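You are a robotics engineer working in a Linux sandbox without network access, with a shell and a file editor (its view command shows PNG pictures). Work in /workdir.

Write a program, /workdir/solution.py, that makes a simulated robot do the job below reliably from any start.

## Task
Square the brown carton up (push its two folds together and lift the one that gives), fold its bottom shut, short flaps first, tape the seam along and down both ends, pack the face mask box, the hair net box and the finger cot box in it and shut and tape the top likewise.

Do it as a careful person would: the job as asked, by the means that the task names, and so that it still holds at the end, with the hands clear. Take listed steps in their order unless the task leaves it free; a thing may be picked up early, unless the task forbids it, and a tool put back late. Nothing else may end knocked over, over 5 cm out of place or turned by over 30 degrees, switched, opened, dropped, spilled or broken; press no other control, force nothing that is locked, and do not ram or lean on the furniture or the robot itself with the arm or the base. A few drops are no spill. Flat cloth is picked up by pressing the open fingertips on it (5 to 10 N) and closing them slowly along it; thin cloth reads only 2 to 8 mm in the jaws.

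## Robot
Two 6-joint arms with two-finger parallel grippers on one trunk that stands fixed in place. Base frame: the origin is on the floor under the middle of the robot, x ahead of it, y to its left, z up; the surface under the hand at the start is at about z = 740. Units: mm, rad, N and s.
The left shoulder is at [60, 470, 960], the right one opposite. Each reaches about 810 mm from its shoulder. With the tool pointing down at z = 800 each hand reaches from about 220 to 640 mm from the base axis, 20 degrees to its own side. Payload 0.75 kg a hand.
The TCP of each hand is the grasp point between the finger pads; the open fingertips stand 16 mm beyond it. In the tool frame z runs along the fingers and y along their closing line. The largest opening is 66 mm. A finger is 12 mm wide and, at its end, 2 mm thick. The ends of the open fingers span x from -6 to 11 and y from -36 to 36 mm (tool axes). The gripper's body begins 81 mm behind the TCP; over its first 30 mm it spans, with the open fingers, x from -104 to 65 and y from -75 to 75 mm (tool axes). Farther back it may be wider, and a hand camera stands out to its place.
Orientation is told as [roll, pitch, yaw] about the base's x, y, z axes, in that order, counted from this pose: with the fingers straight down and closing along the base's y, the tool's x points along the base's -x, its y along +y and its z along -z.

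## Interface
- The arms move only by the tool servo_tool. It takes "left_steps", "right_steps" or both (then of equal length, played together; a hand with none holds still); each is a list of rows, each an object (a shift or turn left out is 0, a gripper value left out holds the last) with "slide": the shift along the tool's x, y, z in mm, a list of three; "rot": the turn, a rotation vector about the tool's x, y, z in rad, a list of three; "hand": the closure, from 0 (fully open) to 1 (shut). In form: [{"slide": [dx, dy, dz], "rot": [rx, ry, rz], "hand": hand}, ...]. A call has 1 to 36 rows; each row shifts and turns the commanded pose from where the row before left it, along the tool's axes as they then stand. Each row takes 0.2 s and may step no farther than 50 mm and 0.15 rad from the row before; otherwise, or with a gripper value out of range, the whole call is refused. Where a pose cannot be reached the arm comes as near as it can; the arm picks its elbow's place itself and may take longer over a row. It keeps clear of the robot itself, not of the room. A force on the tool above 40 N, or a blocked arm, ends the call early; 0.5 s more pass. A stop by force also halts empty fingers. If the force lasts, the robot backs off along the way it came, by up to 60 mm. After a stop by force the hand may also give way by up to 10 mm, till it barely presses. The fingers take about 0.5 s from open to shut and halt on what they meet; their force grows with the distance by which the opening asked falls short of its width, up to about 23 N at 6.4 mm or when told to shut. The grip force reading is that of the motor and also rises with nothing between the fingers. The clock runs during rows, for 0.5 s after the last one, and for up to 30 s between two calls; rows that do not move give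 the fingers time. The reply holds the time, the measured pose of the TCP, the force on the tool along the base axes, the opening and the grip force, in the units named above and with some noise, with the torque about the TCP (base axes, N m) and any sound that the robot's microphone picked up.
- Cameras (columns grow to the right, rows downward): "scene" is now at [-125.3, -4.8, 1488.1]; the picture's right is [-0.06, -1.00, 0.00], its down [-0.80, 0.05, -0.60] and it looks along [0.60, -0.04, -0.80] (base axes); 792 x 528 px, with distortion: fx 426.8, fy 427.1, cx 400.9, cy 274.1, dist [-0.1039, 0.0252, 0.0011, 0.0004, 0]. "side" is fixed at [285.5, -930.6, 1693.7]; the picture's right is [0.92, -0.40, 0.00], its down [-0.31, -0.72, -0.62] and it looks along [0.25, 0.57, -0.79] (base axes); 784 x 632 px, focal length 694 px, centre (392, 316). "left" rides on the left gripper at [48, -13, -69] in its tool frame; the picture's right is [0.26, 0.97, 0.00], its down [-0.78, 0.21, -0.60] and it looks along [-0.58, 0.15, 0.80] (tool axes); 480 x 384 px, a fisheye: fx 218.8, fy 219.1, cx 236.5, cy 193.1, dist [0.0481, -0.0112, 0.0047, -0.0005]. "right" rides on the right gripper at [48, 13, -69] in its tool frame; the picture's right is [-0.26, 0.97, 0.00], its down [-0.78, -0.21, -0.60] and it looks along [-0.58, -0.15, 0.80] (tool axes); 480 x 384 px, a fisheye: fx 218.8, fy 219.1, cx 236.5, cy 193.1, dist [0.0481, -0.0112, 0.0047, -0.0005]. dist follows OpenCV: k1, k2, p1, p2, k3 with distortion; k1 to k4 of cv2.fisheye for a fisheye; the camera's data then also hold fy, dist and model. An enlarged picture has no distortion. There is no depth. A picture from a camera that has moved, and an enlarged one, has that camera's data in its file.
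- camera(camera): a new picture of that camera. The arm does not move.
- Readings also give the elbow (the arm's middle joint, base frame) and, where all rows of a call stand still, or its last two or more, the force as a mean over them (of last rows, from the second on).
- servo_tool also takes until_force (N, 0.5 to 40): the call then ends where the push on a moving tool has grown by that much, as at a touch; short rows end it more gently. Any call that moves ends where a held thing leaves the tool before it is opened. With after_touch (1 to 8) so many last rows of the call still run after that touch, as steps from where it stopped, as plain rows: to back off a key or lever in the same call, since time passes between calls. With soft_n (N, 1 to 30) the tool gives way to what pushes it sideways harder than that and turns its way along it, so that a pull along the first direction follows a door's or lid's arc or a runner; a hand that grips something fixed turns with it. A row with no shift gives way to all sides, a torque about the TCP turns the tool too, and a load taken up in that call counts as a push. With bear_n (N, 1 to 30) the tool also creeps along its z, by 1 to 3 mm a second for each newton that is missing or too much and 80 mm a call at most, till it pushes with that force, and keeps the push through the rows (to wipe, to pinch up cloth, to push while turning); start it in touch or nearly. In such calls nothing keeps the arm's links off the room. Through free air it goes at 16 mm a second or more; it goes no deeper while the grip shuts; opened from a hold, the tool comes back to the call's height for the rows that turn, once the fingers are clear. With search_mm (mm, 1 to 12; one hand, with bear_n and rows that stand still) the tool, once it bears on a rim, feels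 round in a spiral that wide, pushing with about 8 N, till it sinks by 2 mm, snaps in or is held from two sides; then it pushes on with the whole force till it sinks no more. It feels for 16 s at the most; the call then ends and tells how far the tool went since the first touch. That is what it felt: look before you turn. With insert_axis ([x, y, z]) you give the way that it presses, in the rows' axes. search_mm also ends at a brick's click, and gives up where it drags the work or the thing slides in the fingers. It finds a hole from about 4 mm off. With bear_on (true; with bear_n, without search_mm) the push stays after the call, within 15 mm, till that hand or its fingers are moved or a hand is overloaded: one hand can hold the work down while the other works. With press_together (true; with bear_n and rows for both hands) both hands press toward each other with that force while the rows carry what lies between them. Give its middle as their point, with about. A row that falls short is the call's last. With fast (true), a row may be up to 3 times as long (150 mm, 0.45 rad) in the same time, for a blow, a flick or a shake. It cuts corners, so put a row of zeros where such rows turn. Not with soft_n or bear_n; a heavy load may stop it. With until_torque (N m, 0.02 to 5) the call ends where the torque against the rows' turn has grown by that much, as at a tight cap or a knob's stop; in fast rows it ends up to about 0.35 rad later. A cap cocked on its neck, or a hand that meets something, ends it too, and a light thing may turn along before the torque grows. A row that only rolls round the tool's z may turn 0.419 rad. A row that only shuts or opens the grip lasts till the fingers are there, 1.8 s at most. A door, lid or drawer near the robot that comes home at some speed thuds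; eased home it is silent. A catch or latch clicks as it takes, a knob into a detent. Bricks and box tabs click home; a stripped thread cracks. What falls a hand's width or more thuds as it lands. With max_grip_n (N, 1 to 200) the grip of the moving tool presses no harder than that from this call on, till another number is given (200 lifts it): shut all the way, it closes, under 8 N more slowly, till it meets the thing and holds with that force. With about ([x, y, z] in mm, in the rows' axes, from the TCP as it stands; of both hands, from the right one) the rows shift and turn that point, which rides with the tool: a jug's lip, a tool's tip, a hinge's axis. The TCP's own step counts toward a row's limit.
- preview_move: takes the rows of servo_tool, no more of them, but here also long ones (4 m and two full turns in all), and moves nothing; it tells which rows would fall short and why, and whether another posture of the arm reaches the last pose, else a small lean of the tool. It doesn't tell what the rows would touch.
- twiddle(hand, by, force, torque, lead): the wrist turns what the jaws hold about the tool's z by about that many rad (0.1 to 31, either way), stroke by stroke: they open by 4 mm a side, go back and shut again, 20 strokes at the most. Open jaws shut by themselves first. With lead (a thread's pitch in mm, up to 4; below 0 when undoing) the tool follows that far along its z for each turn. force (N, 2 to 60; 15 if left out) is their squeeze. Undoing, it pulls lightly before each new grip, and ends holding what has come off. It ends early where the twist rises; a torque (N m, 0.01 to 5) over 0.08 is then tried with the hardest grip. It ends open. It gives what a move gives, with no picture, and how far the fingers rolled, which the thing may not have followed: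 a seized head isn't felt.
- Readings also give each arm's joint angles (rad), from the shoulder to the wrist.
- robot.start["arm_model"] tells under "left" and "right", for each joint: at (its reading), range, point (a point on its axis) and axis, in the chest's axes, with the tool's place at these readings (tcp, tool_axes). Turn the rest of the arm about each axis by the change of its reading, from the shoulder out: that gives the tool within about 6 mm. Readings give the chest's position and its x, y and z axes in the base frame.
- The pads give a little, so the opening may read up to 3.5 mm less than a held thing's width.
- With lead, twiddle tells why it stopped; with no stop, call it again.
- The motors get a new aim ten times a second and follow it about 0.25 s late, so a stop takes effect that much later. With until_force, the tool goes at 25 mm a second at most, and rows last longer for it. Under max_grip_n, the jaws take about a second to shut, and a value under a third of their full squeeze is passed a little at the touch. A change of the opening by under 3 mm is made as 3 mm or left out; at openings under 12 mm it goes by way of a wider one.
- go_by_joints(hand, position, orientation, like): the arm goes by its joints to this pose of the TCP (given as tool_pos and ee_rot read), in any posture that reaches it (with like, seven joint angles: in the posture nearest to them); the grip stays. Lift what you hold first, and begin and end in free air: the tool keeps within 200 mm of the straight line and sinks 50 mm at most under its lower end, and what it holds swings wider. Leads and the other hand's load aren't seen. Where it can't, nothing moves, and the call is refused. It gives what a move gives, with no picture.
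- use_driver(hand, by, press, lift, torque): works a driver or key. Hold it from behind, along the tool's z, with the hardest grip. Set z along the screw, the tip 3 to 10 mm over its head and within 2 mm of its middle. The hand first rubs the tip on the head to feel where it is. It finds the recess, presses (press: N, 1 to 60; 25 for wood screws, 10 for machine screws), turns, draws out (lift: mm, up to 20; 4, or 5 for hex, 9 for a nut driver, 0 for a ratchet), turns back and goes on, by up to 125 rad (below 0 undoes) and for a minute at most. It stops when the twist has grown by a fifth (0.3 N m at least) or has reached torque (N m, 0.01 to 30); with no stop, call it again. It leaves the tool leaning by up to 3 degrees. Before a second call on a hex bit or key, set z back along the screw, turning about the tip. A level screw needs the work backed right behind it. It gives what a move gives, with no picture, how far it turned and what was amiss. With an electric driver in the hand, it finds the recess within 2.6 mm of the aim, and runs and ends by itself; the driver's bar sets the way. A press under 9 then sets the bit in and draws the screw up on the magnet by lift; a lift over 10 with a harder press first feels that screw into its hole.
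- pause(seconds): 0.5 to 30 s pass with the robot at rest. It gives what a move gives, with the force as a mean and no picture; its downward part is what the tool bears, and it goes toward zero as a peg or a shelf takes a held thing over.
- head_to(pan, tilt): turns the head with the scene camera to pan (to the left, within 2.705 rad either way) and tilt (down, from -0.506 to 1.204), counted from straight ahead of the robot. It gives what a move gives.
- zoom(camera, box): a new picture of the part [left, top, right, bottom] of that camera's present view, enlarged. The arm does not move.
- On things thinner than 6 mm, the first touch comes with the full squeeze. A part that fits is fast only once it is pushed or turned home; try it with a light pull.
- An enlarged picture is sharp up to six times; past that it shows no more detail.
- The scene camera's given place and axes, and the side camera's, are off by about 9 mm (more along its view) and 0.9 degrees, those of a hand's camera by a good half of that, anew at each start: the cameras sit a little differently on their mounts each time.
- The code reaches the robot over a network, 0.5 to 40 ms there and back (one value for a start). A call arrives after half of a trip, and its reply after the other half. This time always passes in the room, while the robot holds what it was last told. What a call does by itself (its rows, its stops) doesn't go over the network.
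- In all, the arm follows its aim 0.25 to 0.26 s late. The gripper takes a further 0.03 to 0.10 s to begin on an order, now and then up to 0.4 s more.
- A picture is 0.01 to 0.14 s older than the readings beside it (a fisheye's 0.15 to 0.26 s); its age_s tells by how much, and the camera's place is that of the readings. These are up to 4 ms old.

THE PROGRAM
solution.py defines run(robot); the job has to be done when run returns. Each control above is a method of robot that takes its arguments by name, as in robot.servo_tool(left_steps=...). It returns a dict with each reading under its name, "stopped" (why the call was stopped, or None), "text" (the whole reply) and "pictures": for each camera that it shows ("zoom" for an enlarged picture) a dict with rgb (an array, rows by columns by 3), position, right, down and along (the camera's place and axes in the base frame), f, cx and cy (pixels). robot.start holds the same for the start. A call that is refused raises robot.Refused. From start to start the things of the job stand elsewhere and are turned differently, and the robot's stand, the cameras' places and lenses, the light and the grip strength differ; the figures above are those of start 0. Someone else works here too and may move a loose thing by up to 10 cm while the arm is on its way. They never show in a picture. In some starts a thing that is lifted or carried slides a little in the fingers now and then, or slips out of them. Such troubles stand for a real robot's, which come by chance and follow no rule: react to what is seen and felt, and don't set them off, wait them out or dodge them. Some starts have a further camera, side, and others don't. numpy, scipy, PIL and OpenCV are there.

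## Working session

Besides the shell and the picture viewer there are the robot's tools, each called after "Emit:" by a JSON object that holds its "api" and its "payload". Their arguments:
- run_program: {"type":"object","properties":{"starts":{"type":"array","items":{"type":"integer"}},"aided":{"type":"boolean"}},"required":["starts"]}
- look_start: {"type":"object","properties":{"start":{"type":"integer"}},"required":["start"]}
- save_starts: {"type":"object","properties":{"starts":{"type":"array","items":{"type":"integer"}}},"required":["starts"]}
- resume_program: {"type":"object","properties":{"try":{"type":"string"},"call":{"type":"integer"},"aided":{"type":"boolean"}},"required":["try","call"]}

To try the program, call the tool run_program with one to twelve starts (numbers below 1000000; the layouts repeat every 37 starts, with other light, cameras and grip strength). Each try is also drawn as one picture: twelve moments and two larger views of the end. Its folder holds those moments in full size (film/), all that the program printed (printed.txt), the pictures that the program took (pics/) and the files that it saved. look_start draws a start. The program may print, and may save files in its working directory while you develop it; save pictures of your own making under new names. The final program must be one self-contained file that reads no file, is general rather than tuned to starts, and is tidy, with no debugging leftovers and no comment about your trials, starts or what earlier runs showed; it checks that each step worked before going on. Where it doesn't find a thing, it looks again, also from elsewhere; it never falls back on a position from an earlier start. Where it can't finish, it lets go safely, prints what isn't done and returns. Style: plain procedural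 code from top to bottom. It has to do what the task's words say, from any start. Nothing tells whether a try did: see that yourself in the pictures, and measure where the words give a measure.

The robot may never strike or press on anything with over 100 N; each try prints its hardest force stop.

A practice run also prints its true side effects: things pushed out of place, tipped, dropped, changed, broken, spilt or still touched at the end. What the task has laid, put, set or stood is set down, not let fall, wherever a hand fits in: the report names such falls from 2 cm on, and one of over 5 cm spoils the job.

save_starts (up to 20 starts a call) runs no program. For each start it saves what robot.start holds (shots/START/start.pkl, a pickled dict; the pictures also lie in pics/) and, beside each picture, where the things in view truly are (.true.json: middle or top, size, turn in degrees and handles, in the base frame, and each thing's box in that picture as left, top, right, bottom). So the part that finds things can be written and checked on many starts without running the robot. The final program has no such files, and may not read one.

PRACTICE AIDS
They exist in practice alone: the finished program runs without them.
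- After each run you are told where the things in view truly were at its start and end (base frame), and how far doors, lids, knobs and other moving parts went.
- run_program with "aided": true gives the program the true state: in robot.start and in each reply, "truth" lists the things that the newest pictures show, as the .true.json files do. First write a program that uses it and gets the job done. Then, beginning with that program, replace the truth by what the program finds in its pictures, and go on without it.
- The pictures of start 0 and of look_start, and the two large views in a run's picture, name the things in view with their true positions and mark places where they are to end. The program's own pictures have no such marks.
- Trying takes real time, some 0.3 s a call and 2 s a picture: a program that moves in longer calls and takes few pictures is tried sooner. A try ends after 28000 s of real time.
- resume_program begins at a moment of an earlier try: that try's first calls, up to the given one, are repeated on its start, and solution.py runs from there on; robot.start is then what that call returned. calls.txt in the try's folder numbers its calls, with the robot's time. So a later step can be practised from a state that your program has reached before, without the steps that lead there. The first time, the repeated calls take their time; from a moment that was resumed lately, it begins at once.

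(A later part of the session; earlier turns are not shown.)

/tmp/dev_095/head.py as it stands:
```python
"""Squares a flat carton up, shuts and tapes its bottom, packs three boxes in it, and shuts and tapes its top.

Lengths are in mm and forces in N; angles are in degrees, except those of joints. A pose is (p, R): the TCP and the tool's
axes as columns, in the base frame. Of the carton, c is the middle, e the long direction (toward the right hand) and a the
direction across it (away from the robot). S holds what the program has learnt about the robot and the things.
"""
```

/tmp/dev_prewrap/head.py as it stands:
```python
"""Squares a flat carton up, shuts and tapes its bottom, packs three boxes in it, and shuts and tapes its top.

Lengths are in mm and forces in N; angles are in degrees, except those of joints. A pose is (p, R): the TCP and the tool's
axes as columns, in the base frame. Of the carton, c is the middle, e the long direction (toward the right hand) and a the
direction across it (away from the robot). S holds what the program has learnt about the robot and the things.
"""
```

```bash
cd /workdir; grep -n "AGAIN\|TAPE" runs/102_start160/notes.txt | cut -c1-160; python3 tools/moved.py 102_start160 | tail -8
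```

```text
12:480 AGAIN by rows
136:794 TAPE 102 98 86 75 71 72 83 96 109 127 142 150 163 186 190 211 229 min 68
137:798 TAPE 368 368 370 371 372 363 359 360 363 365 369 363 358 355 357 350 343 335 333 329 331 min 329
138:800 TAPE 574 573 571 569 566 562 555 551 547 543 540 536 535 530 526 523 521 516 512 509 509 min 509
102_start160 face mask box@478(s0) [ 1  2 78] d29; face mask box@479(s0) [69 17 47] d28; face mask box@480(s0) [10 29 18] d28; face mask box@481(s0) [-170  -61   51] d29; face mask box@484(s0) [ 1 -1  7] d29; face mask box@495(s0) [ -11 -201   20] d22 25
```

View /workdir/runs/096_start155/film.png

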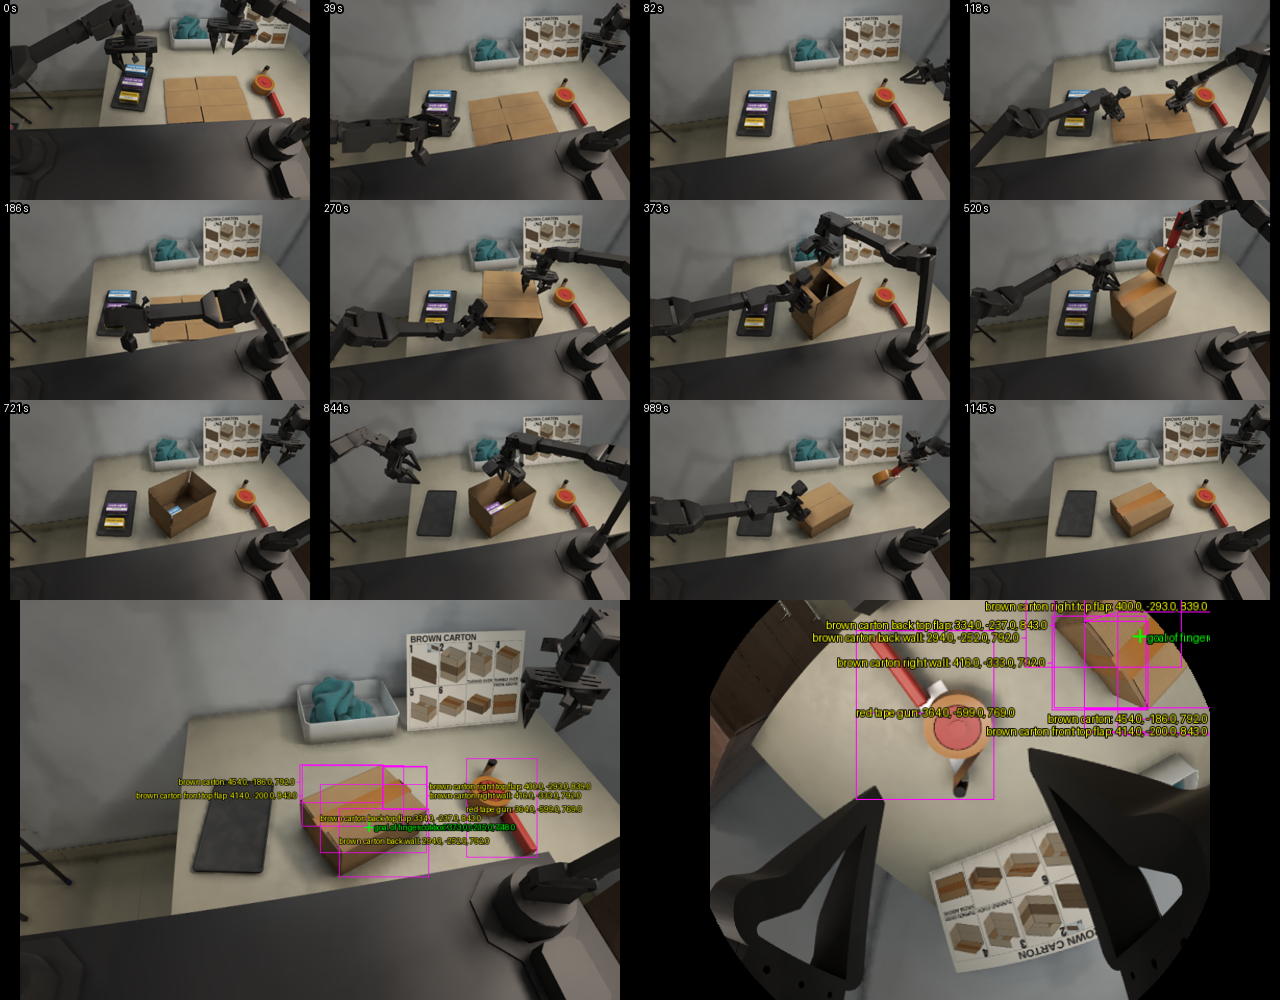

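```bash
cd /workdir; python3 tools/final.py; cp solution.py /tmp/final_103.py; rm -rf /tmp/dev_103; cp -r dev /tmp/dev_103; diff /tmp/final_096.py solution.py; ls -la solution.py
```

```text
/workdir/solution.py 2154 lines, longest 140
undefined set() unused set()
hover unused {'e', 'c'}
313,317c313
<     try:
<         reply = take(S['robot'].go_by_joints(hand=hand, position=p.tolist(), orientation=rpy.tolist(),
<                                              like=np.insert(order, 2, 0).tolist()))
<     except S['robot'].Refused as why:
<         raise Failed('a move was refused: %s' % why)
---
>     reply = take(S['robot'].go_by_joints(hand=hand, position=p.tolist(), orientation=rpy.tolist(), like=np.insert(order, 2, 0).tolist()))
504a501,521
> def tie(hand):
>     """Ties the servo's aim to ours where the arm stands, or a little higher if it is too near to something for that."""
>     for rise in (body_gap(balls(hand, joints(hand))[:-3]) < 10, True):
>         resync(hand)
>         if rise:
>             go(hand, shifted(aim(hand), vec(6, 0, 50)), step=10)
>         with suppress(S['robot'].Refused):
>             return jump(hand, joints(hand))
>     raise Failed('the %s arm is not in free air' % hand)
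> 
> 
> def cross(hand, q):
>     """Takes an arm along a stretch where its wrist is straight: by the joints or, if that is refused, by short rows."""
>     try:
>         jump(hand, q)
>     except S['robot'].Refused:
>         glide(**{hand: [q]}, pace=0.05, rest=2)
>         if abs(joints(hand)[3] - q[3]) > 1:
>             raise Failed('the %s forearm rolled the other way' % hand)
> 
> 
506c523
<     """Takes a hand through free air to a pose or to joint angles. The stretch where the wrist is straight is left to the joints."""
---
>     """Takes a hand through free air to a pose or to joint angles."""
512,515c529
<         resync(hand)
<         if body_gap(balls(hand, joints(hand))[:-3]) < 10:
<             go(hand, shifted(aim(hand), vec(6, 0, 50)), step=10)
<         jump(hand, joints(hand))
---
>         tie(hand)
522c536
<                 jump(hand, q)
---
>                 cross(hand, q)
1255c1269
<         return {'left': e * (newtons * cos(deg) + 1) - Z * 2, 'right': -newtons * (e * cos(deg) + Z * sin(deg))}
---
>         return {'left': e * (newtons * cos(deg) + 1) - Z * (2 + newtons / 4), 'right': -newtons * (e * cos(deg) + Z * sin(deg))}
-rw-r--r-- 1 agent agent 96964 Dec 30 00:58 solution.py
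```

Emit:
{"api": "run_program", "payload": {"starts": [162,163,164,165,166,167,168,169,170,171,172,173]}}

```text
start 162: the program ran to its end; ended at 1191 s after 732 calls; force stops 0; side effects: none; picture: runs/103_start162/film.png
truly, at the start (base frame, mm): brown carton middle [444.0, -128.0, 742.0], turned -90.0 degrees; face mask box middle [375.0, 132.0, 765.0], turned 106.0 degrees; brown carton inside top [399.0, -128.0, 828.0], turned -90.0 degrees; hair net box middle [460.0, 156.0, 763.0], turned 106.0 degrees; finger cot box middle [542.0, 180.0, 761.0], turned 106.0 degrees; brown carton left bottom flap middle [354.0, -92.0, 749.0], turned to 0.0 degrees (shut 90.0, open 0.0); brown carton front bottom flap middle [350.0, -128.0, 742.0], turned to 0.0 degrees (shut 90.0, open 0.0); brown carton left wall middle [444.0, -93.0, 749.0], turned to 2.0 degrees (shut 90.0, open 0.0); brown carton back bottom flap middle [350.0, -297.0, 752.0], turned to 0.0 degrees (shut 90.0, open 0.0); order tray middle [460.0, 156.0, 745.0], turned 106.0 degrees; brown carton back wall middle [444.0, -298.0, 752.0], turned to 178.0 degrees (shut 90.0, open 0.0); brown carton left top flap middle [534.0, -93.0, 749.0], turned to 0.0 degrees (shut 90.0, open 0.0); brown carton front top flap middle [538.0, -128.0, 742.0], turned to 0.0 degrees (shut 90.0, open 0.0); brown carton back top flap middle [537.0, -298.0, 752.0], turned to 0.0 degrees (shut 90.0, open 0.0)
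truly, at the end (base frame, mm): brown carton middle [453.0, -171.0, 792.0], turned -70.0 degrees; face mask box middle [358.0, -151.0, 768.0], turned 110.0 degrees; brown carton inside top [371.0, -200.0, 748.0], turned -70.0 degrees; hair net box middle [357.0, -153.0, 808.0], turned 109.0 degrees; finger cot box middle [396.0, -257.0, 764.0], turned -70.0 degrees; red tape gun middle [417.0, -575.0, 769.0], turned -1.0 degrees; brown carton right top flap middle [397.0, -278.0, 839.0], turned to 89.9 degrees (shut 90.0, open 0.0); brown carton right wall middle [413.0, -318.0, 792.0], turned to 87.7 degrees (shut 90.0, open 0.0); brown carton back top flap middle [332.0, -221.0, 843.0], turned to 90.2 degrees (shut 90.0, open 0.0); brown carton back wall middle [292.0, -235.0, 792.0], turned to 92.3 degrees (shut 90.0, open 0.0)
truly, parts that move: brown carton left bottom flap turns from 90 (shut) to 0 (open) degrees: 0 at the start, 0 to 99.4 on the way, 89.7 at the end; brown carton front bottom flap turns from 90 (shut) to 0 (open) degrees: 0 at the start, -1.5 to 90.3 on the way, 90 at the end; brown carton left wall turns from 90 (shut) to 0 (open) degrees: 2 at the start, 2 to 116.2 on the way, 87.7 at the end; brown carton back bottom flap turns from 90 (shut) to 0 (open) degrees: 0 at the start, -1.4 to 90.3 on the way, 90 at the end; brown carton back wall turns from 90 (shut) to 0 (open) degrees: 178 at the start, 63.8 to 178 on the way, 92.3 at the end; brown carton left top flap turns from 90 (shut) to 0 (open) degrees: 0 at the start, 0 to 95.3 on the way, 89.9 at the end; brown carton front top flap turns from 90 (shut) to 0 (open) degrees: 0 at the start, -2.5 to 90.3 on the way, 90.2 at the end; brown carton back top flap turns from 90 (shut) to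 0 (open) degrees: 0 at the start, -0.6 to 90.3 on the way, 90.2 at the end
The carton is packed and taped shut.

start 163: the program ran to its end; ended at 370 s after 207 calls; force stops 1, the hardest at 41 N; side effects: none; picture: runs/103_start163/film.png
truly, at the start (base frame, mm): brown carton middle [456.0, -118.0, 742.0], turned -78.0 degrees; face mask box middle [566.0, 208.0, 765.0], turned -91.0 degrees; brown carton inside top [412.0, -127.0, 828.0], turned -78.0 degrees; hair net box middle [478.0, 209.0, 763.0], turned -91.0 degrees; finger cot box middle [392.0, 211.0, 761.0], turned -91.0 degrees; order tray middle [478.0, 209.0, 745.0], turned -91.0 degrees; brown carton left bottom flap middle [361.0, -102.0, 749.0], turned to 0.0 degrees (shut 90.0, open 0.0); brown carton front bottom flap middle [364.0, -137.0, 742.0], turned to 0.0 degrees (shut 90.0, open 0.0); brown carton left wall middle [449.0, -84.0, 749.0], turned to 2.0 degrees (shut 90.0, open 0.0); brown carton back bottom flap middle [398.0, -304.0, 752.0], turned to 0.0 degrees (shut 90.0, open 0.0); brown carton left top flap middle [537.0, -66.0, 749.0], turned to 0.0 degrees (shut 90.0, open 0.0); brown carton back wall middle [490.0, -285.0, 752.0], turned to 178.0 degrees (shut 90.0, open 0.0); brown carton right bottom flap middle [409.0, -337.0, 745.0], turned to -0.0 degrees (shut 90.0, open 0.0); brown carton front top flap middle [548.0, -99.0, 742.0], turned to 0.0 degrees (shut 90.0, open 0.0); brown carton back top flap middle [582.0, -266.0, 752.0], turned to 0.0 degrees (shut 90.0, open 0.0); brown carton right top flap middle [585.0, -301.0, 745.0], turned to -0.0 degrees (shut 90.0, open 0.0)
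truly, at the end (base frame, mm): brown carton middle [502.0, -109.0, 742.0], turned -81.0 degrees; face mask box middle [566.0, 208.0, 765.0], turned -91.0 degrees; brown carton inside top [458.0, -115.0, 828.0], turned -81.0 degrees; hair net box middle [478.0, 209.0, 763.0], turned -91.0 degrees; finger cot box middle [392.0, 211.0, 761.0], turned -91.0 degrees; red tape gun middle [453.0, -487.0, 769.0], turned 16.0 degrees; brown carton right bottom flap middle [445.0, -324.0, 758.0], turned to -0.1 degrees (shut 90.0, open 0.0); brown carton back bottom flap middle [435.0, -288.0, 778.0], turned to 0.0 degrees (shut 90.0, open 0.0)
truly, parts that move: brown carton left bottom flap turns from 90 (shut) to 0 (open) degrees: 0 at the start, 0 to 0.2 on the way, 0.2 at the end; brown carton front bottom flap turns from 90 (shut) to 0 (open) degrees: 0 at the start, 0 to 0.3 on the way, 0.1 at the end; brown carton left wall turns from 90 (shut) to 0 (open) degrees: 2 at the start, 2 to 68.5 on the way, 10.8 at the end; brown carton back bottom flap turns from 90 (shut) to 0 (open) degrees: 0 at the start, 0 to 0 on the way, 0 at the end; brown carton left top flap turns from 90 (shut) to 0 (open) degrees: 0 at the start, 0 to 0.2 on the way, 0.2 at the end; brown carton back wall turns from 90 (shut) to 0 (open) degrees: 178 at the start, 111.5 to 178 on the way, 169.2 at the end; brown carton right bottom flap turns from 90 (shut) to 0 (open) degrees: -0 at the start, -0.1 to -0 on the way, -0.1 at the end; brown carton front top flap turns from 90 (shut) to 0 (open) degrees: 0 at the start, -0.1 to 0.1 on the way, 0.1 at the end
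Once more, because a move was stopped: stopped in row 6 (left hand): the force on the tool passed its limit at 41 N (the readings are from after the stop); the commanded pose is now the measured one
Once more, because the carton cannot be seen
Once more, because the carton cannot be seen
Stopped, because the carton cannot be seen
Not done: squaring the carton up, standing it bottom up, folding its bottom shut, taping its bottom, turning it upright, packing the face mask box, packing the hair net box, packing the finger cot box, folding its top shut, taping its top, taking the hands away

start 164: the program ran to its end; ended at 1215 s after 746 calls; force stops 0; side effects: none; picture: runs/103_start164/film.png
truly, at the start (base frame, mm): brown carton middle [387.0, -197.0, 742.0], turned -62.0 degrees; face mask box middle [472.0, 68.0, 765.0], turned -106.0 degrees; brown carton inside top [347.0, -218.0, 828.0], turned -62.0 degrees; hair net box middle [387.0, 93.0, 763.0], turned -106.0 degrees; finger cot box middle [305.0, 117.0, 761.0], turned -106.0 degrees; order tray middle [387.0, 93.0, 745.0], turned -106.0 degrees; brown carton back bottom flap middle [385.0, -391.0, 752.0], turned to 0.0 degrees (shut 90.0, open 0.0); brown carton back wall middle [467.0, -346.0, 752.0], turned to 178.0 degrees (shut 90.0, open 0.0); brown carton left top flap middle [449.0, -123.0, 749.0], turned to 0.0 degrees (shut 90.0, open 0.0); brown carton front bottom flap middle [304.0, -241.0, 742.0], turned to 0.0 degrees (shut 90.0, open 0.0); brown carton left bottom flap middle [291.0, -209.0, 749.0], turned to 0.0 degrees (shut 90.0, open 0.0); brown carton left wall middle [370.0, -166.0, 749.0], turned to 2.0 degrees (shut 90.0, open 0.0); brown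 carton right bottom flap middle [405.0, -420.0, 745.0], turned to -0.0 degrees (shut 90.0, open 0.0); brown carton right wall middle [484.0, -377.0, 745.0], turned to 2.0 degrees (shut 90.0, open 0.0); brown carton back top flap middle [550.0, -301.0, 752.0], turned to 0.0 degrees (shut 90.0, open 0.0); brown carton front top flap middle [469.0, -152.0, 742.0], turned to 0.0 degrees (shut 90.0, open 0.0)
truly, at the end (base frame, mm): brown carton middle [458.0, -185.0, 792.0], turned -69.0 degrees; face mask box middle [360.0, -168.0, 768.0], turned -69.0 degrees; brown carton inside top [376.0, -216.0, 748.0], turned -69.0 degrees; hair net box middle [361.0, -168.0, 808.0], turned -70.0 degrees; finger cot box middle [400.0, -276.0, 764.0], turned 110.0 degrees; red tape gun middle [418.0, -619.0, 769.0], turned 9.0 degrees; brown carton right top flap middle [404.0, -293.0, 839.0], turned to 89.9 degrees (shut 90.0, open 0.0); brown carton right wall middle [420.0, -333.0, 792.0], turned to 87.7 degrees (shut 90.0, open 0.0); brown carton back top flap middle [338.0, -237.0, 843.0], turned to 90.2 degrees (shut 90.0, open 0.0); brown carton back wall middle [297.0, -252.0, 792.0], turned to 92.3 degrees (shut 90.0, open 0.0); brown carton right bottom flap middle [404.0, -293.0, 745.0], turned to 89.7 degrees (shut 90.0, open 0.0); brown carton front top flap middle [417.0, -200.0, 843.0], turned to 90.2 degrees (shut 90.0, open 0.0)
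truly, parts that move: brown carton back bottom flap turns from 90 (shut) to 0 (open) degrees: 0 at the start, -1.5 to 90.3 on the way, 90 at the end; brown carton back wall turns from 90 (shut) to 0 (open) degrees: 178 at the start, 64.8 to 178 on the way, 92.3 at the end; brown carton left top flap turns from 90 (shut) to 0 (open) degrees: 0 at the start, 0 to 94.2 on the way, 89.9 at the end; brown carton front bottom flap turns from 90 (shut) to 0 (open) degrees: 0 at the start, -1.5 to 90.3 on the way, 90 at the end; brown carton left bottom flap turns from 90 (shut) to 0 (open) degrees: 0 at the start, 0 to 97.1 on the way, 89.7 at the end; brown carton left wall turns from 90 (shut) to 0 (open) degrees: 2 at the start, 2 to 115.1 on the way, 87.7 at the end; brown carton right bottom flap turns from 90 (shut) to 0 (open) degrees: -0 at the start, -0 to 113.8 on the way, 89.7 at the end; brown carton right wall turns from 90 (shut) to 0 (open) degrees: 2 at the start, 2 to 115.2 on the way, 87.7 at the end
The carton is packed and taped shut.

start 165: the program ran to its end; ended at 473 s after 265 calls; force stops 0; side effects: none; picture: runs/103_start165/film.png
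truly, at the start (base frame, mm): brown carton middle [389.0, -265.0, 742.0], turned -75.0 degrees; face mask box middle [463.0, -45.0, 765.0], turned -177.0 degrees; brown carton inside top [346.0, -277.0, 828.0], turned -75.0 degrees; hair net box middle [458.0, 43.0, 763.0], turned -177.0 degrees; finger cot box middle [453.0, 129.0, 761.0], turned -177.0 degrees; order tray middle [458.0, 43.0, 745.0], turned -177.0 degrees; brown carton left bottom flap middle [293.0, -255.0, 749.0], turned to 0.0 degrees (shut 90.0, open 0.0); brown carton left wall middle [379.0, -231.0, 749.0], turned to 2.0 degrees (shut 90.0, open 0.0); brown carton front bottom flap middle [298.0, -290.0, 742.0], turned to 0.0 degrees (shut 90.0, open 0.0); brown carton left top flap middle [466.0, -207.0, 749.0], turned to 0.0 degrees (shut 90.0, open 0.0); brown carton back bottom flap middle [343.0, -454.0, 752.0], turned to 0.0 degrees (shut 90.0, open 0.0); brown carton back wall middle [434.0, -429.0, 752.0], turned to 178.0 degrees (shut 90.0, open 0.0); brown carton front top flap middle [479.0, -240.0, 742.0], turned to 0.0 degrees (shut 90.0, open 0.0); brown carton right bottom flap middle [356.0, -486.0, 745.0], turned to -0.0 degrees (shut 90.0, open 0.0); brown carton right wall middle [443.0, -463.0, 745.0], turned to 2.0 degrees (shut 90.0, open 0.0); brown carton back top flap middle [524.0, -404.0, 752.0], turned to 0.0 degrees (shut 90.0, open 0.0)
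truly, at the end (base frame, mm): brown carton middle [276.0, -309.0, 876.0], turned -62.0 degrees; face mask box middle [463.0, -40.0, 765.0], turned -177.0 degrees; brown carton inside top [353.0, -268.0, 921.0], turned -62.0 degrees; hair net box middle [459.0, 48.0, 763.0], turned -177.0 degrees; finger cot box middle [454.0, 134.0, 761.0], turned -177.0 degrees; brown carton right bottom flap middle [414.0, -383.0, 966.0], turned to -0.0 degrees (shut 90.0, open 0.0); brown carton right wall middle [414.0, -383.0, 876.0], turned to 84.3 degrees (shut 90.0, open 0.0); brown carton front bottom flap middle [275.0, -309.0, 970.0], turned to -1.5 degrees (shut 90.0, open 0.0); red tape gun middle [418.0, -667.0, 769.0], turned 20.0 degrees; brown carton right top flap middle [414.0, -383.0, 787.0], turned to -0.0 degrees (shut 90.0, open 0.0); brown carton back bottom flap middle [436.0, -242.0, 970.0], turned to -0.1 degrees (shut 90.0, open 0.0); brown carton left bottom flap middle [309.0, -192.0, 958.0], turned to 36.6 degrees (shut 90.0, open 0.0); brown carton front top flap middle [276.0, -309.0, 783.0], turned to 0.5 degrees (shut 90.0, open 0.0); brown carton back wall middle [436.0, -242.0, 876.0], turned to 95.7 degrees (shut 90.0, open 0.0); brown carton left wall middle [299.0, -168.0, 876.0], turned to 84.3 degrees (shut 90.0, open 0.0); brown carton back top flap middle [436.0, -242.0, 783.0], turned to 0.0 degrees (shut 90.0, open 0.0)
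truly, parts that move: brown carton left bottom flap turns from 90 (shut) to 0 (open) degrees: 0 at the start, 0 to 75.5 on the way, 36.6 at the end; brown carton left wall turns from 90 (shut) to 0 (open) degrees: 2 at the start, 2 to 115.7 on the way, 84.3 at the end; brown carton front bottom flap turns from 90 (shut) to 0 (open) degrees: 0 at the start, -1.5 to 0 on the way, -1.5 at the end; brown carton left top flap turns from 90 (shut) to 0 (open) degrees: 0 at the start, 0 to 0 on the way, 0 at the end; brown carton back bottom flap turns from 90 (shut) to 0 (open) degrees: 0 at the start, -0.1 to 0 on the way, -0.1 at the end; brown carton back wall turns from 90 (shut) to 0 (open) degrees: 178 at the start, 64.3 to 178 on the way, 95.7 at the end; brown carton front top flap turns from 90 (shut) to 0 (open) degrees: 0 at the start, 0 to 0.5 on the way, 0.5 at the end; brown carton right bottom flap turns from 90 (shut) to 0 (open) degrees: -0 at the start, -0 to -0 on the way, -0 at the end
Once more, because the left hand cannot reach [ 260. -250.  999.]
Once more, because the left hand cannot reach [ 260. -250.  999.]
Stopped, because the left hand cannot reach [ 260. -250.  999.]
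Not done: folding its bottom shut, taping its bottom, turning it upright, packing the face mask box, packing the hair net box, packing the finger cot box, folding its top shut, taping its top, taking the hands away

start 166: the program ran to its end; ended at 1069 s after 668 calls; force stops 0; side effects: tape gun is still touched; picture: runs/103_start166/film.png
truly, at the start (base frame, mm): brown carton middle [408.0, -122.0, 742.0], turned -78.0 degrees; face mask box middle [378.0, 185.0, 765.0], turned 84.0 degrees; brown carton inside top [364.0, -132.0, 828.0], turned -78.0 degrees; hair net box middle [465.0, 177.0, 763.0], turned 84.0 degrees; finger cot box middle [551.0, 168.0, 761.0], turned 84.0 degrees; brown carton front bottom flap middle [316.0, -142.0, 742.0], turned to 0.0 degrees (shut 90.0, open 0.0); brown carton back bottom flap middle [352.0, -308.0, 752.0], turned to 0.0 degrees (shut 90.0, open 0.0); brown carton back wall middle [443.0, -289.0, 752.0], turned to 178.0 degrees (shut 90.0, open 0.0); brown carton left bottom flap middle [313.0, -107.0, 749.0], turned to 0.0 degrees (shut 90.0, open 0.0); brown carton left wall middle [401.0, -88.0, 749.0], turned to 2.0 degrees (shut 90.0, open 0.0); brown carton front top flap middle [500.0, -103.0, 742.0], turned to 0.0 degrees (shut 90.0, open 0.0); brown carton back top flap middle [535.0, -269.0, 752.0], turned to 0.0 degrees (shut 90.0, open 0.0); brown carton left top flap middle [489.0, -69.0, 749.0], turned to 0.0 degrees (shut 90.0, open 0.0); order tray middle [465.0, 177.0, 745.0], turned 84.0 degrees; red tape gun middle [450.0, -474.0, 769.0], turned 6.0 degrees
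truly, at the end (base frame, mm): brown carton middle [455.0, -155.0, 792.0], turned -66.0 degrees; face mask box middle [356.0, -147.0, 768.0], turned 114.0 degrees; brown carton inside top [376.0, -191.0, 748.0], turned -66.0 degrees; hair net box middle [358.0, -147.0, 808.0], turned 114.0 degrees; finger cot box middle [404.0, -252.0, 764.0], turned -66.0 degrees; red tape gun middle [648.0, -406.0, 1022.0], turned 22.0 degrees; brown carton right top flap middle [408.0, -266.0, 840.0], turned to 88.9 degrees (shut 90.0, open 0.0); brown carton front top flap middle [423.0, -169.0, 869.0], turned to 53.0 degrees (shut 90.0, open 0.0); brown carton back top flap middle [331.0, -219.0, 869.0], turned to 53.2 degrees (shut 90.0, open 0.0); carton leaflet middle [893.0, -580.0, 873.0], turned -80.0 degrees; brown carton right bottom flap middle [408.0, -266.0, 745.0], turned to 89.7 degrees (shut 90.0, open 0.0)
truly, parts that move: brown carton front bottom flap turns from 90 (shut) to 0 (open) degrees: 0 at the start, -1.5 to 90.3 on the way, 90 at the end; brown carton back bottom flap turns from 90 (shut) to 0 (open) degrees: 0 at the start, -1.6 to 90.3 on the way, 90 at the end; brown carton back wall turns from 90 (shut) to 0 (open) degrees: 178 at the start, 65.2 to 178 on the way, 92.3 at the end; brown carton left bottom flap turns from 90 (shut) to 0 (open) degrees: 0 at the start, 0 to 100.6 on the way, 89.7 at the end; brown carton left wall turns from 90 (shut) to 0 (open) degrees: 2 at the start, 2 to 114.8 on the way, 87.7 at the end; brown carton front top flap turns from 90 (shut) to 0 (open) degrees: 0 at the start, -1.8 to 90.3 on the way, 53 at the end; brown carton back top flap turns from 90 (shut) to 0 (open) degrees: 0 at the start, -1.2 to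 90.2 on the way, 53.2 at the end; brown carton left top flap turns from 90 (shut) to 0 (open) degrees: 0 at the start, 0 to 97 on the way, 88.9 at the end
Once more, because the tape gun cannot be seen in the hand
Once more, because the tape gun cannot be seen in the hand
Once more, because the tape gun cannot be seen in the hand
Stopped, because the tape gun cannot be seen in the hand
The right hand is not clear: the tape gun cannot be seen in the hand
Not done: taping its top, taking the hands away

start 167: the program ran to its end; ended at 1200 s after 728 calls; force stops 0; side effects: none; picture: runs/103_start167/film.png
truly, at the start (base frame, mm): face mask box middle [640.0, 147.0, 765.0], turned -57.0 degrees; brown carton inside top [446.0, -188.0, 828.0], turned -99.0 degrees; hair net box middle [566.0, 99.0, 763.0], turned -57.0 degrees; finger cot box middle [494.0, 53.0, 761.0], turned -57.0 degrees; brown carton front bottom flap middle [397.0, -180.0, 742.0], turned to 0.0 degrees (shut 90.0, open 0.0); brown carton left bottom flap middle [407.0, -146.0, 749.0], turned to 0.0 degrees (shut 90.0, open 0.0); brown carton back bottom flap middle [369.0, -348.0, 752.0], turned to 0.0 degrees (shut 90.0, open 0.0); brown carton left wall middle [495.0, -161.0, 749.0], turned to 2.0 degrees (shut 90.0, open 0.0); brown carton right bottom flap middle [367.0, -383.0, 745.0], turned to -0.0 degrees (shut 90.0, open 0.0); brown carton back wall middle [462.0, -363.0, 752.0], turned to 178.0 degrees (shut 90.0, open 0.0); brown carton right wall middle [456.0, -398.0, 745.0], turned to 2.0 degrees (shut 90.0, open 0.0); brown carton left top flap middle [584.0, -176.0, 749.0], turned to 0.0 degrees (shut 90.0, open 0.0); brown carton front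 top flap middle [582.0, -211.0, 742.0], turned to 0.0 degrees (shut 90.0, open 0.0); brown carton back top flap middle [554.0, -379.0, 752.0], turned to 0.0 degrees (shut 90.0, open 0.0); brown carton right top flap middle [545.0, -413.0, 745.0], turned to -0.0 degrees (shut 90.0, open 0.0)
truly, at the end (base frame, mm): brown carton middle [459.0, -166.0, 792.0], turned -70.0 degrees; face mask box middle [360.0, -150.0, 768.0], turned -70.0 degrees; brown carton inside top [377.0, -196.0, 748.0], turned -70.0 degrees; hair net box middle [361.0, -150.0, 808.0], turned -70.0 degrees; finger cot box middle [399.0, -257.0, 764.0], turned 110.0 degrees; red tape gun middle [468.0, -644.0, 769.0], turned 6.0 degrees; brown carton right top flap middle [404.0, -274.0, 839.0], turned to 89.9 degrees (shut 90.0, open 0.0); brown carton right wall middle [421.0, -313.0, 792.0], turned to 87.7 degrees (shut 90.0, open 0.0); brown carton back top flap middle [339.0, -217.0, 843.0], turned to 90.2 degrees (shut 90.0, open 0.0); brown carton back wall middle [298.0, -232.0, 792.0], turned to 92.3 degrees (shut 90.0, open 0.0); brown carton right bottom flap middle [404.0, -274.0, 745.0], turned to 89.7 degrees (shut 90.0, open 0.0)
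truly, parts that move: brown carton front bottom flap turns from 90 (shut) to 0 (open) degrees: 0 at the start, -1.7 to 90.3 on the way, 90 at the end; brown carton left bottom flap turns from 90 (shut) to 0 (open) degrees: 0 at the start, 0 to 97.8 on the way, 89.7 at the end; brown carton back bottom flap turns from 90 (shut) to 0 (open) degrees: 0 at the start, -1.8 to 90.3 on the way, 90 at the end; brown carton left wall turns from 90 (shut) to 0 (open) degrees: 2 at the start, 2 to 116 on the way, 87.7 at the end; brown carton right bottom flap turns from 90 (shut) to 0 (open) degrees: -0 at the start, -0 to 113.5 on the way, 89.7 at the end; brown carton back wall turns from 90 (shut) to 0 (open) degrees: 178 at the start, 64 to 178 on the way, 92.3 at the end; brown carton right wall turns from 90 (shut) to 0 (open) degrees: 2 at the start, 2 to 116 on the way, 87.7 at the end; brown carton left top flap turns from 90 (shut) to 0 (open) degrees: 0 at the start, 0 to 92.3 on the way, 89.9 at the end
The carton is packed and taped shut.

start 168: the program ran to its end; ended at 1199 s after 726 calls; force stops 0; side effects: none; picture: runs/103_start168/film.png
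truly, at the start (base frame, mm): brown carton middle [353.0, -135.0, 742.0], turned -90.0 degrees; face mask box middle [383.0, 160.0, 765.0], turned 96.0 degrees; brown carton inside top [308.0, -135.0, 828.0], turned -90.0 degrees; hair net box middle [471.0, 169.0, 763.0], turned 96.0 degrees; finger cot box middle [557.0, 178.0, 761.0], turned 96.0 degrees; order tray middle [471.0, 169.0, 745.0], turned 96.0 degrees; brown carton back wall middle [353.0, -305.0, 752.0], turned to 178.0 degrees (shut 90.0, open 0.0); brown carton left wall middle [353.0, -100.0, 749.0], turned to 2.0 degrees (shut 90.0, open 0.0); brown carton back top flap middle [447.0, -305.0, 752.0], turned to 0.0 degrees (shut 90.0, open 0.0); brown carton front top flap middle [447.0, -135.0, 742.0], turned to 0.0 degrees (shut 90.0, open 0.0); brown carton left top flap middle [443.0, -100.0, 749.0], turned to 0.0 degrees (shut 90.0, open 0.0); brown carton back bottom flap middle [259.0, -305.0, 752.0], turned to 0.0 degrees (shut 90.0, open 0.0); brown carton front bottom flap middle [259.0, -135.0, 742.0], turned to 0.0 degrees (shut 90.0, open 0.0); brown carton left bottom flap middle [263.0, -100.0, 749.0], turned to 0.0 degrees (shut 90.0, open 0.0); brown carton right wall middle [353.0, -340.0, 745.0], turned to 2.0 degrees (shut 90.0, open 0.0); brown carton right top flap middle [443.0, -340.0, 745.0], turned to -0.0 degrees (shut 90.0, open 0.0)
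truly, at the end (base frame, mm): brown carton middle [459.0, -170.0, 792.0], turned -70.0 degrees; face mask box middle [364.0, -151.0, 768.0], turned 111.0 degrees; brown carton inside top [377.0, -199.0, 748.0], turned -70.0 degrees; hair net box middle [364.0, -151.0, 808.0], turned 110.0 degrees; finger cot box middle [401.0, -258.0, 764.0], turned -70.0 degrees; red tape gun middle [357.0, -550.0, 769.0], turned 0.0 degrees; brown carton right top flap middle [404.0, -277.0, 839.0], turned to 89.9 degrees (shut 90.0, open 0.0); brown carton right wall middle [420.0, -317.0, 792.0], turned to 87.7 degrees (shut 90.0, open 0.0); brown carton back top flap middle [339.0, -221.0, 843.0], turned to 90.2 degrees (shut 90.0, open 0.0); brown carton back wall middle [298.0, -235.0, 792.0], turned to 92.3 degrees (shut 90.0, open 0.0); brown carton right bottom flap middle [404.0, -277.0, 745.0], turned to 89.7 degrees (shut 90.0, open 0.0)
truly, parts that move: brown carton back wall turns from 90 (shut) to 0 (open) degrees: 178 at the start, 66.1 to 178 on the way, 92.3 at the end; brown carton left wall turns from 90 (shut) to 0 (open) degrees: 2 at the start, 2 to 113.9 on the way, 87.7 at the end; brown carton back top flap turns from 90 (shut) to 0 (open) degrees: 0 at the start, -1 to 90.3 on the way, 90.2 at the end; brown carton front top flap turns from 90 (shut) to 0 (open) degrees: 0 at the start, -1.9 to 90.3 on the way, 90.2 at the end; brown carton left top flap turns from 90 (shut) to 0 (open) degrees: 0 at the start, 0 to 96.8 on the way, 89.9 at the end; brown carton back bottom flap turns from 90 (shut) to 0 (open) degrees: 0 at the start, -1.7 to 90.3 on the way, 90 at the end; brown carton front bottom flap turns from 90 (shut) to 0 (open) degrees: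 0 at the start, -1.5 to 90.3 on the way, 90 at the end; brown carton left bottom flap turns from 90 (shut) to 0 (open) degrees: 0 at the start, 0 to 98.9 on the way, 89.7 at the end
The carton is packed and taped shut.

start 169: the program ran to its end; ended at 1181 s after 735 calls; force stops 0; side effects: none; picture: runs/103_start169/film.png
truly, at the start (base frame, mm): brown carton middle [454.0, -58.0, 742.0], turned -97.0 degrees; face mask box middle [477.0, 184.0, 765.0], turned 86.0 degrees; brown carton inside top [410.0, -53.0, 828.0], turned -97.0 degrees; hair net box middle [564.0, 178.0, 763.0], turned 86.0 degrees; finger cot box middle [650.0, 173.0, 761.0], turned 86.0 degrees; brown carton front bottom flap middle [361.0, -46.0, 742.0], turned to 0.0 degrees (shut 90.0, open 0.0); brown carton left bottom flap middle [369.0, -12.0, 749.0], turned to 0.0 degrees (shut 90.0, open 0.0); brown carton back bottom flap middle [339.0, -215.0, 752.0], turned to 0.0 degrees (shut 90.0, open 0.0); brown carton left wall middle [458.0, -23.0, 749.0], turned to 2.0 degrees (shut 90.0, open 0.0); brown carton back wall middle [432.0, -227.0, 752.0], turned to 178.0 degrees (shut 90.0, open 0.0); order tray middle [564.0, 178.0, 745.0], turned 86.0 degrees; brown carton left top flap middle [547.0, -35.0, 749.0], turned to 0.0 degrees (shut 90.0, open 0.0); brown carton front top flap middle [547.0, -70.0, 742.0], turned to 0.0 degrees (shut 90.0, open 0.0); brown carton back top flap middle [525.0, -239.0, 752.0], turned to 0.0 degrees (shut 90.0, open 0.0)
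truly, at the end (base frame, mm): brown carton middle [458.0, -159.0, 792.0], turned -69.0 degrees; face mask box middle [360.0, -137.0, 768.0], turned 110.0 degrees; brown carton inside top [377.0, -190.0, 748.0], turned -69.0 degrees; hair net box middle [358.0, -130.0, 808.0], turned 110.0 degrees; finger cot box middle [400.0, -243.0, 764.0], turned 111.0 degrees; red tape gun middle [416.0, -569.0, 769.0], turned -3.0 degrees; brown carton right top flap middle [405.0, -267.0, 839.0], turned to 89.9 degrees (shut 90.0, open 0.0); brown carton right wall middle [422.0, -307.0, 792.0], turned to 87.7 degrees (shut 90.0, open 0.0); brown carton back top flap middle [339.0, -212.0, 843.0], turned to 90.2 degrees (shut 90.0, open 0.0); brown carton back wall middle [299.0, -227.0, 792.0], turned to 92.3 degrees (shut 90.0, open 0.0)
truly, parts that move: brown carton front bottom flap turns from 90 (shut) to 0 (open) degrees: 0 at the start, -1.5 to 90.3 on the way, 90 at the end; brown carton left bottom flap turns from 90 (shut) to 0 (open) degrees: 0 at the start, 0 to 104.9 on the way, 89.7 at the end; brown carton back bottom flap turns from 90 (shut) to 0 (open) degrees: 0 at the start, -1.6 to 90.3 on the way, 90 at the end; brown carton left wall turns from 90 (shut) to 0 (open) degrees: 2 at the start, 2 to 115.2 on the way, 87.7 at the end; brown carton back wall turns from 90 (shut) to 0 (open) degrees: 178 at the start, 64.8 to 178 on the way, 92.3 at the end; brown carton left top flap turns from 90 (shut) to 0 (open) degrees: 0 at the start, 0 to 97 on the way, 89.9 at the end; brown carton front top flap turns from 90 (shut) to 0 (open) degrees: 0 at the start, -1.2 to 90.3 on the way, 90.2 at the end; brown carton back top flap turns from 90 (shut) to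 0 (open) degrees: 0 at the start, -0.5 to 90.3 on the way, 90.2 at the end
The carton is packed and taped shut.

start 170: the program ran to its end; ended at 1144 s after 713 calls; force stops 0; side effects: none; picture: runs/103_start170/film.png
truly, at the start (base frame, mm): brown carton middle [353.0, -135.0, 742.0], turned -90.0 degrees; face mask box middle [490.0, 151.0, 765.0], turned -107.0 degrees; brown carton inside top [308.0, -135.0, 828.0], turned -90.0 degrees; hair net box middle [406.0, 176.0, 763.0], turned -107.0 degrees; finger cot box middle [324.0, 201.0, 761.0], turned -107.0 degrees; brown carton left wall middle [353.0, -100.0, 749.0], turned to 2.0 degrees (shut 90.0, open 0.0); brown carton left bottom flap middle [263.0, -100.0, 749.0], turned to 0.0 degrees (shut 90.0, open 0.0); brown carton front bottom flap middle [259.0, -135.0, 742.0], turned to 0.0 degrees (shut 90.0, open 0.0); brown carton left top flap middle [443.0, -100.0, 749.0], turned to 0.0 degrees (shut 90.0, open 0.0); brown carton front top flap middle [447.0, -135.0, 742.0], turned to 0.0 degrees (shut 90.0, open 0.0); order tray middle [406.0, 176.0, 745.0], turned -107.0 degrees; brown carton back wall middle [353.0, -305.0, 752.0], turned to 178.0 degrees (shut 90.0, open 0.0); brown carton back bottom flap middle [259.0, -305.0, 752.0], turned to 0.0 degrees (shut 90.0, open 0.0); brown carton back top flap middle [447.0, -305.0, 752.0], turned to 0.0 degrees (shut 90.0, open 0.0)
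truly, at the end (base frame, mm): brown carton middle [452.0, -166.0, 792.0], turned -70.0 degrees; face mask box middle [357.0, -147.0, 768.0], turned -72.0 degrees; brown carton inside top [371.0, -196.0, 748.0], turned -70.0 degrees; hair net box middle [357.0, -149.0, 808.0], turned -71.0 degrees; finger cot box middle [392.0, -254.0, 764.0], turned 110.0 degrees; red tape gun middle [359.0, -547.0, 769.0], turned 0.0 degrees; brown carton right top flap middle [397.0, -273.0, 839.0], turned to 89.9 degrees (shut 90.0, open 0.0); brown carton right wall middle [413.0, -313.0, 792.0], turned to 87.7 degrees (shut 90.0, open 0.0); brown carton back top flap middle [332.0, -216.0, 843.0], turned to 90.2 degrees (shut 90.0, open 0.0); brown carton back wall middle [291.0, -231.0, 792.0], turned to 92.3 degrees (shut 90.0, open 0.0)
truly, parts that move: brown carton left wall turns from 90 (shut) to 0 (open) degrees: 2 at the start, 2 to 113.9 on the way, 87.7 at the end; brown carton left bottom flap turns from 90 (shut) to 0 (open) degrees: 0 at the start, 0 to 98 on the way, 89.7 at the end; brown carton front bottom flap turns from 90 (shut) to 0 (open) degrees: 0 at the start, -1.5 to 90.3 on the way, 90 at the end; brown carton left top flap turns from 90 (shut) to 0 (open) degrees: 0 at the start, 0 to 94.4 on the way, 89.9 at the end; brown carton front top flap turns from 90 (shut) to 0 (open) degrees: 0 at the start, -1.2 to 90.3 on the way, 90.2 at the end; brown carton back wall turns from 90 (shut) to 0 (open) degrees: 178 at the start, 66.1 to 178 on the way, 92.3 at the end; brown carton back bottom flap turns from 90 (shut) to 0 (open) degrees: 0 at the start, -1.2 to 90.3 on the way, 90 at the end; brown carton back top flap turns from 90 (shut) to 0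 (open) degrees: 0 at the start, -1 to 90.3 on the way, 90.2 at the end
The carton is packed and taped shut.

start 171: the program ran to its end; ended at 1205 s after 729 calls; force stops 0; side effects: none; picture: runs/103_start171/film.png
truly, at the start (base frame, mm): face mask box middle [408.0, 92.0, 765.0], turned 89.0 degrees; brown carton inside top [431.0, -190.0, 828.0], turned -84.0 degrees; hair net box middle [496.0, 90.0, 763.0], turned 89.0 degrees; finger cot box middle [582.0, 89.0, 761.0], turned 89.0 degrees; brown carton front bottom flap middle [382.0, -195.0, 742.0], turned to 0.0 degrees (shut 90.0, open 0.0); brown carton left bottom flap middle [383.0, -159.0, 749.0], turned to 0.0 degrees (shut 90.0, open 0.0); brown carton left wall middle [472.0, -151.0, 749.0], turned to 2.0 degrees (shut 90.0, open 0.0); brown carton back bottom flap middle [399.0, -364.0, 752.0], turned to 0.0 degrees (shut 90.0, open 0.0); brown carton back wall middle [492.0, -355.0, 752.0], turned to 178.0 degrees (shut 90.0, open 0.0); brown carton right bottom flap middle [406.0, -398.0, 745.0], turned to -0.0 degrees (shut 90.0, open 0.0); brown carton left top flap middle [562.0, -142.0, 749.0], turned to 0.0 degrees (shut 90.0, open 0.0); brown carton front top flap middle [569.0, -176.0, 742.0], turned to 0.0 degrees (shut 90.0, open 0.0); brown carton back top flap middle [586.0, -345.0, 752.0], turned to 0.0 degrees (shut 90.0, open 0.0); brown carton right top flap middle [585.0, -381.0, 745.0], turned to -0.0 degrees (shut 90.0, open 0.0); order tray middle [496.0, 90.0, 745.0], turned 89.0 degrees; red tape gun middle [454.0, -550.0, 769.0], turned 8.0 degrees
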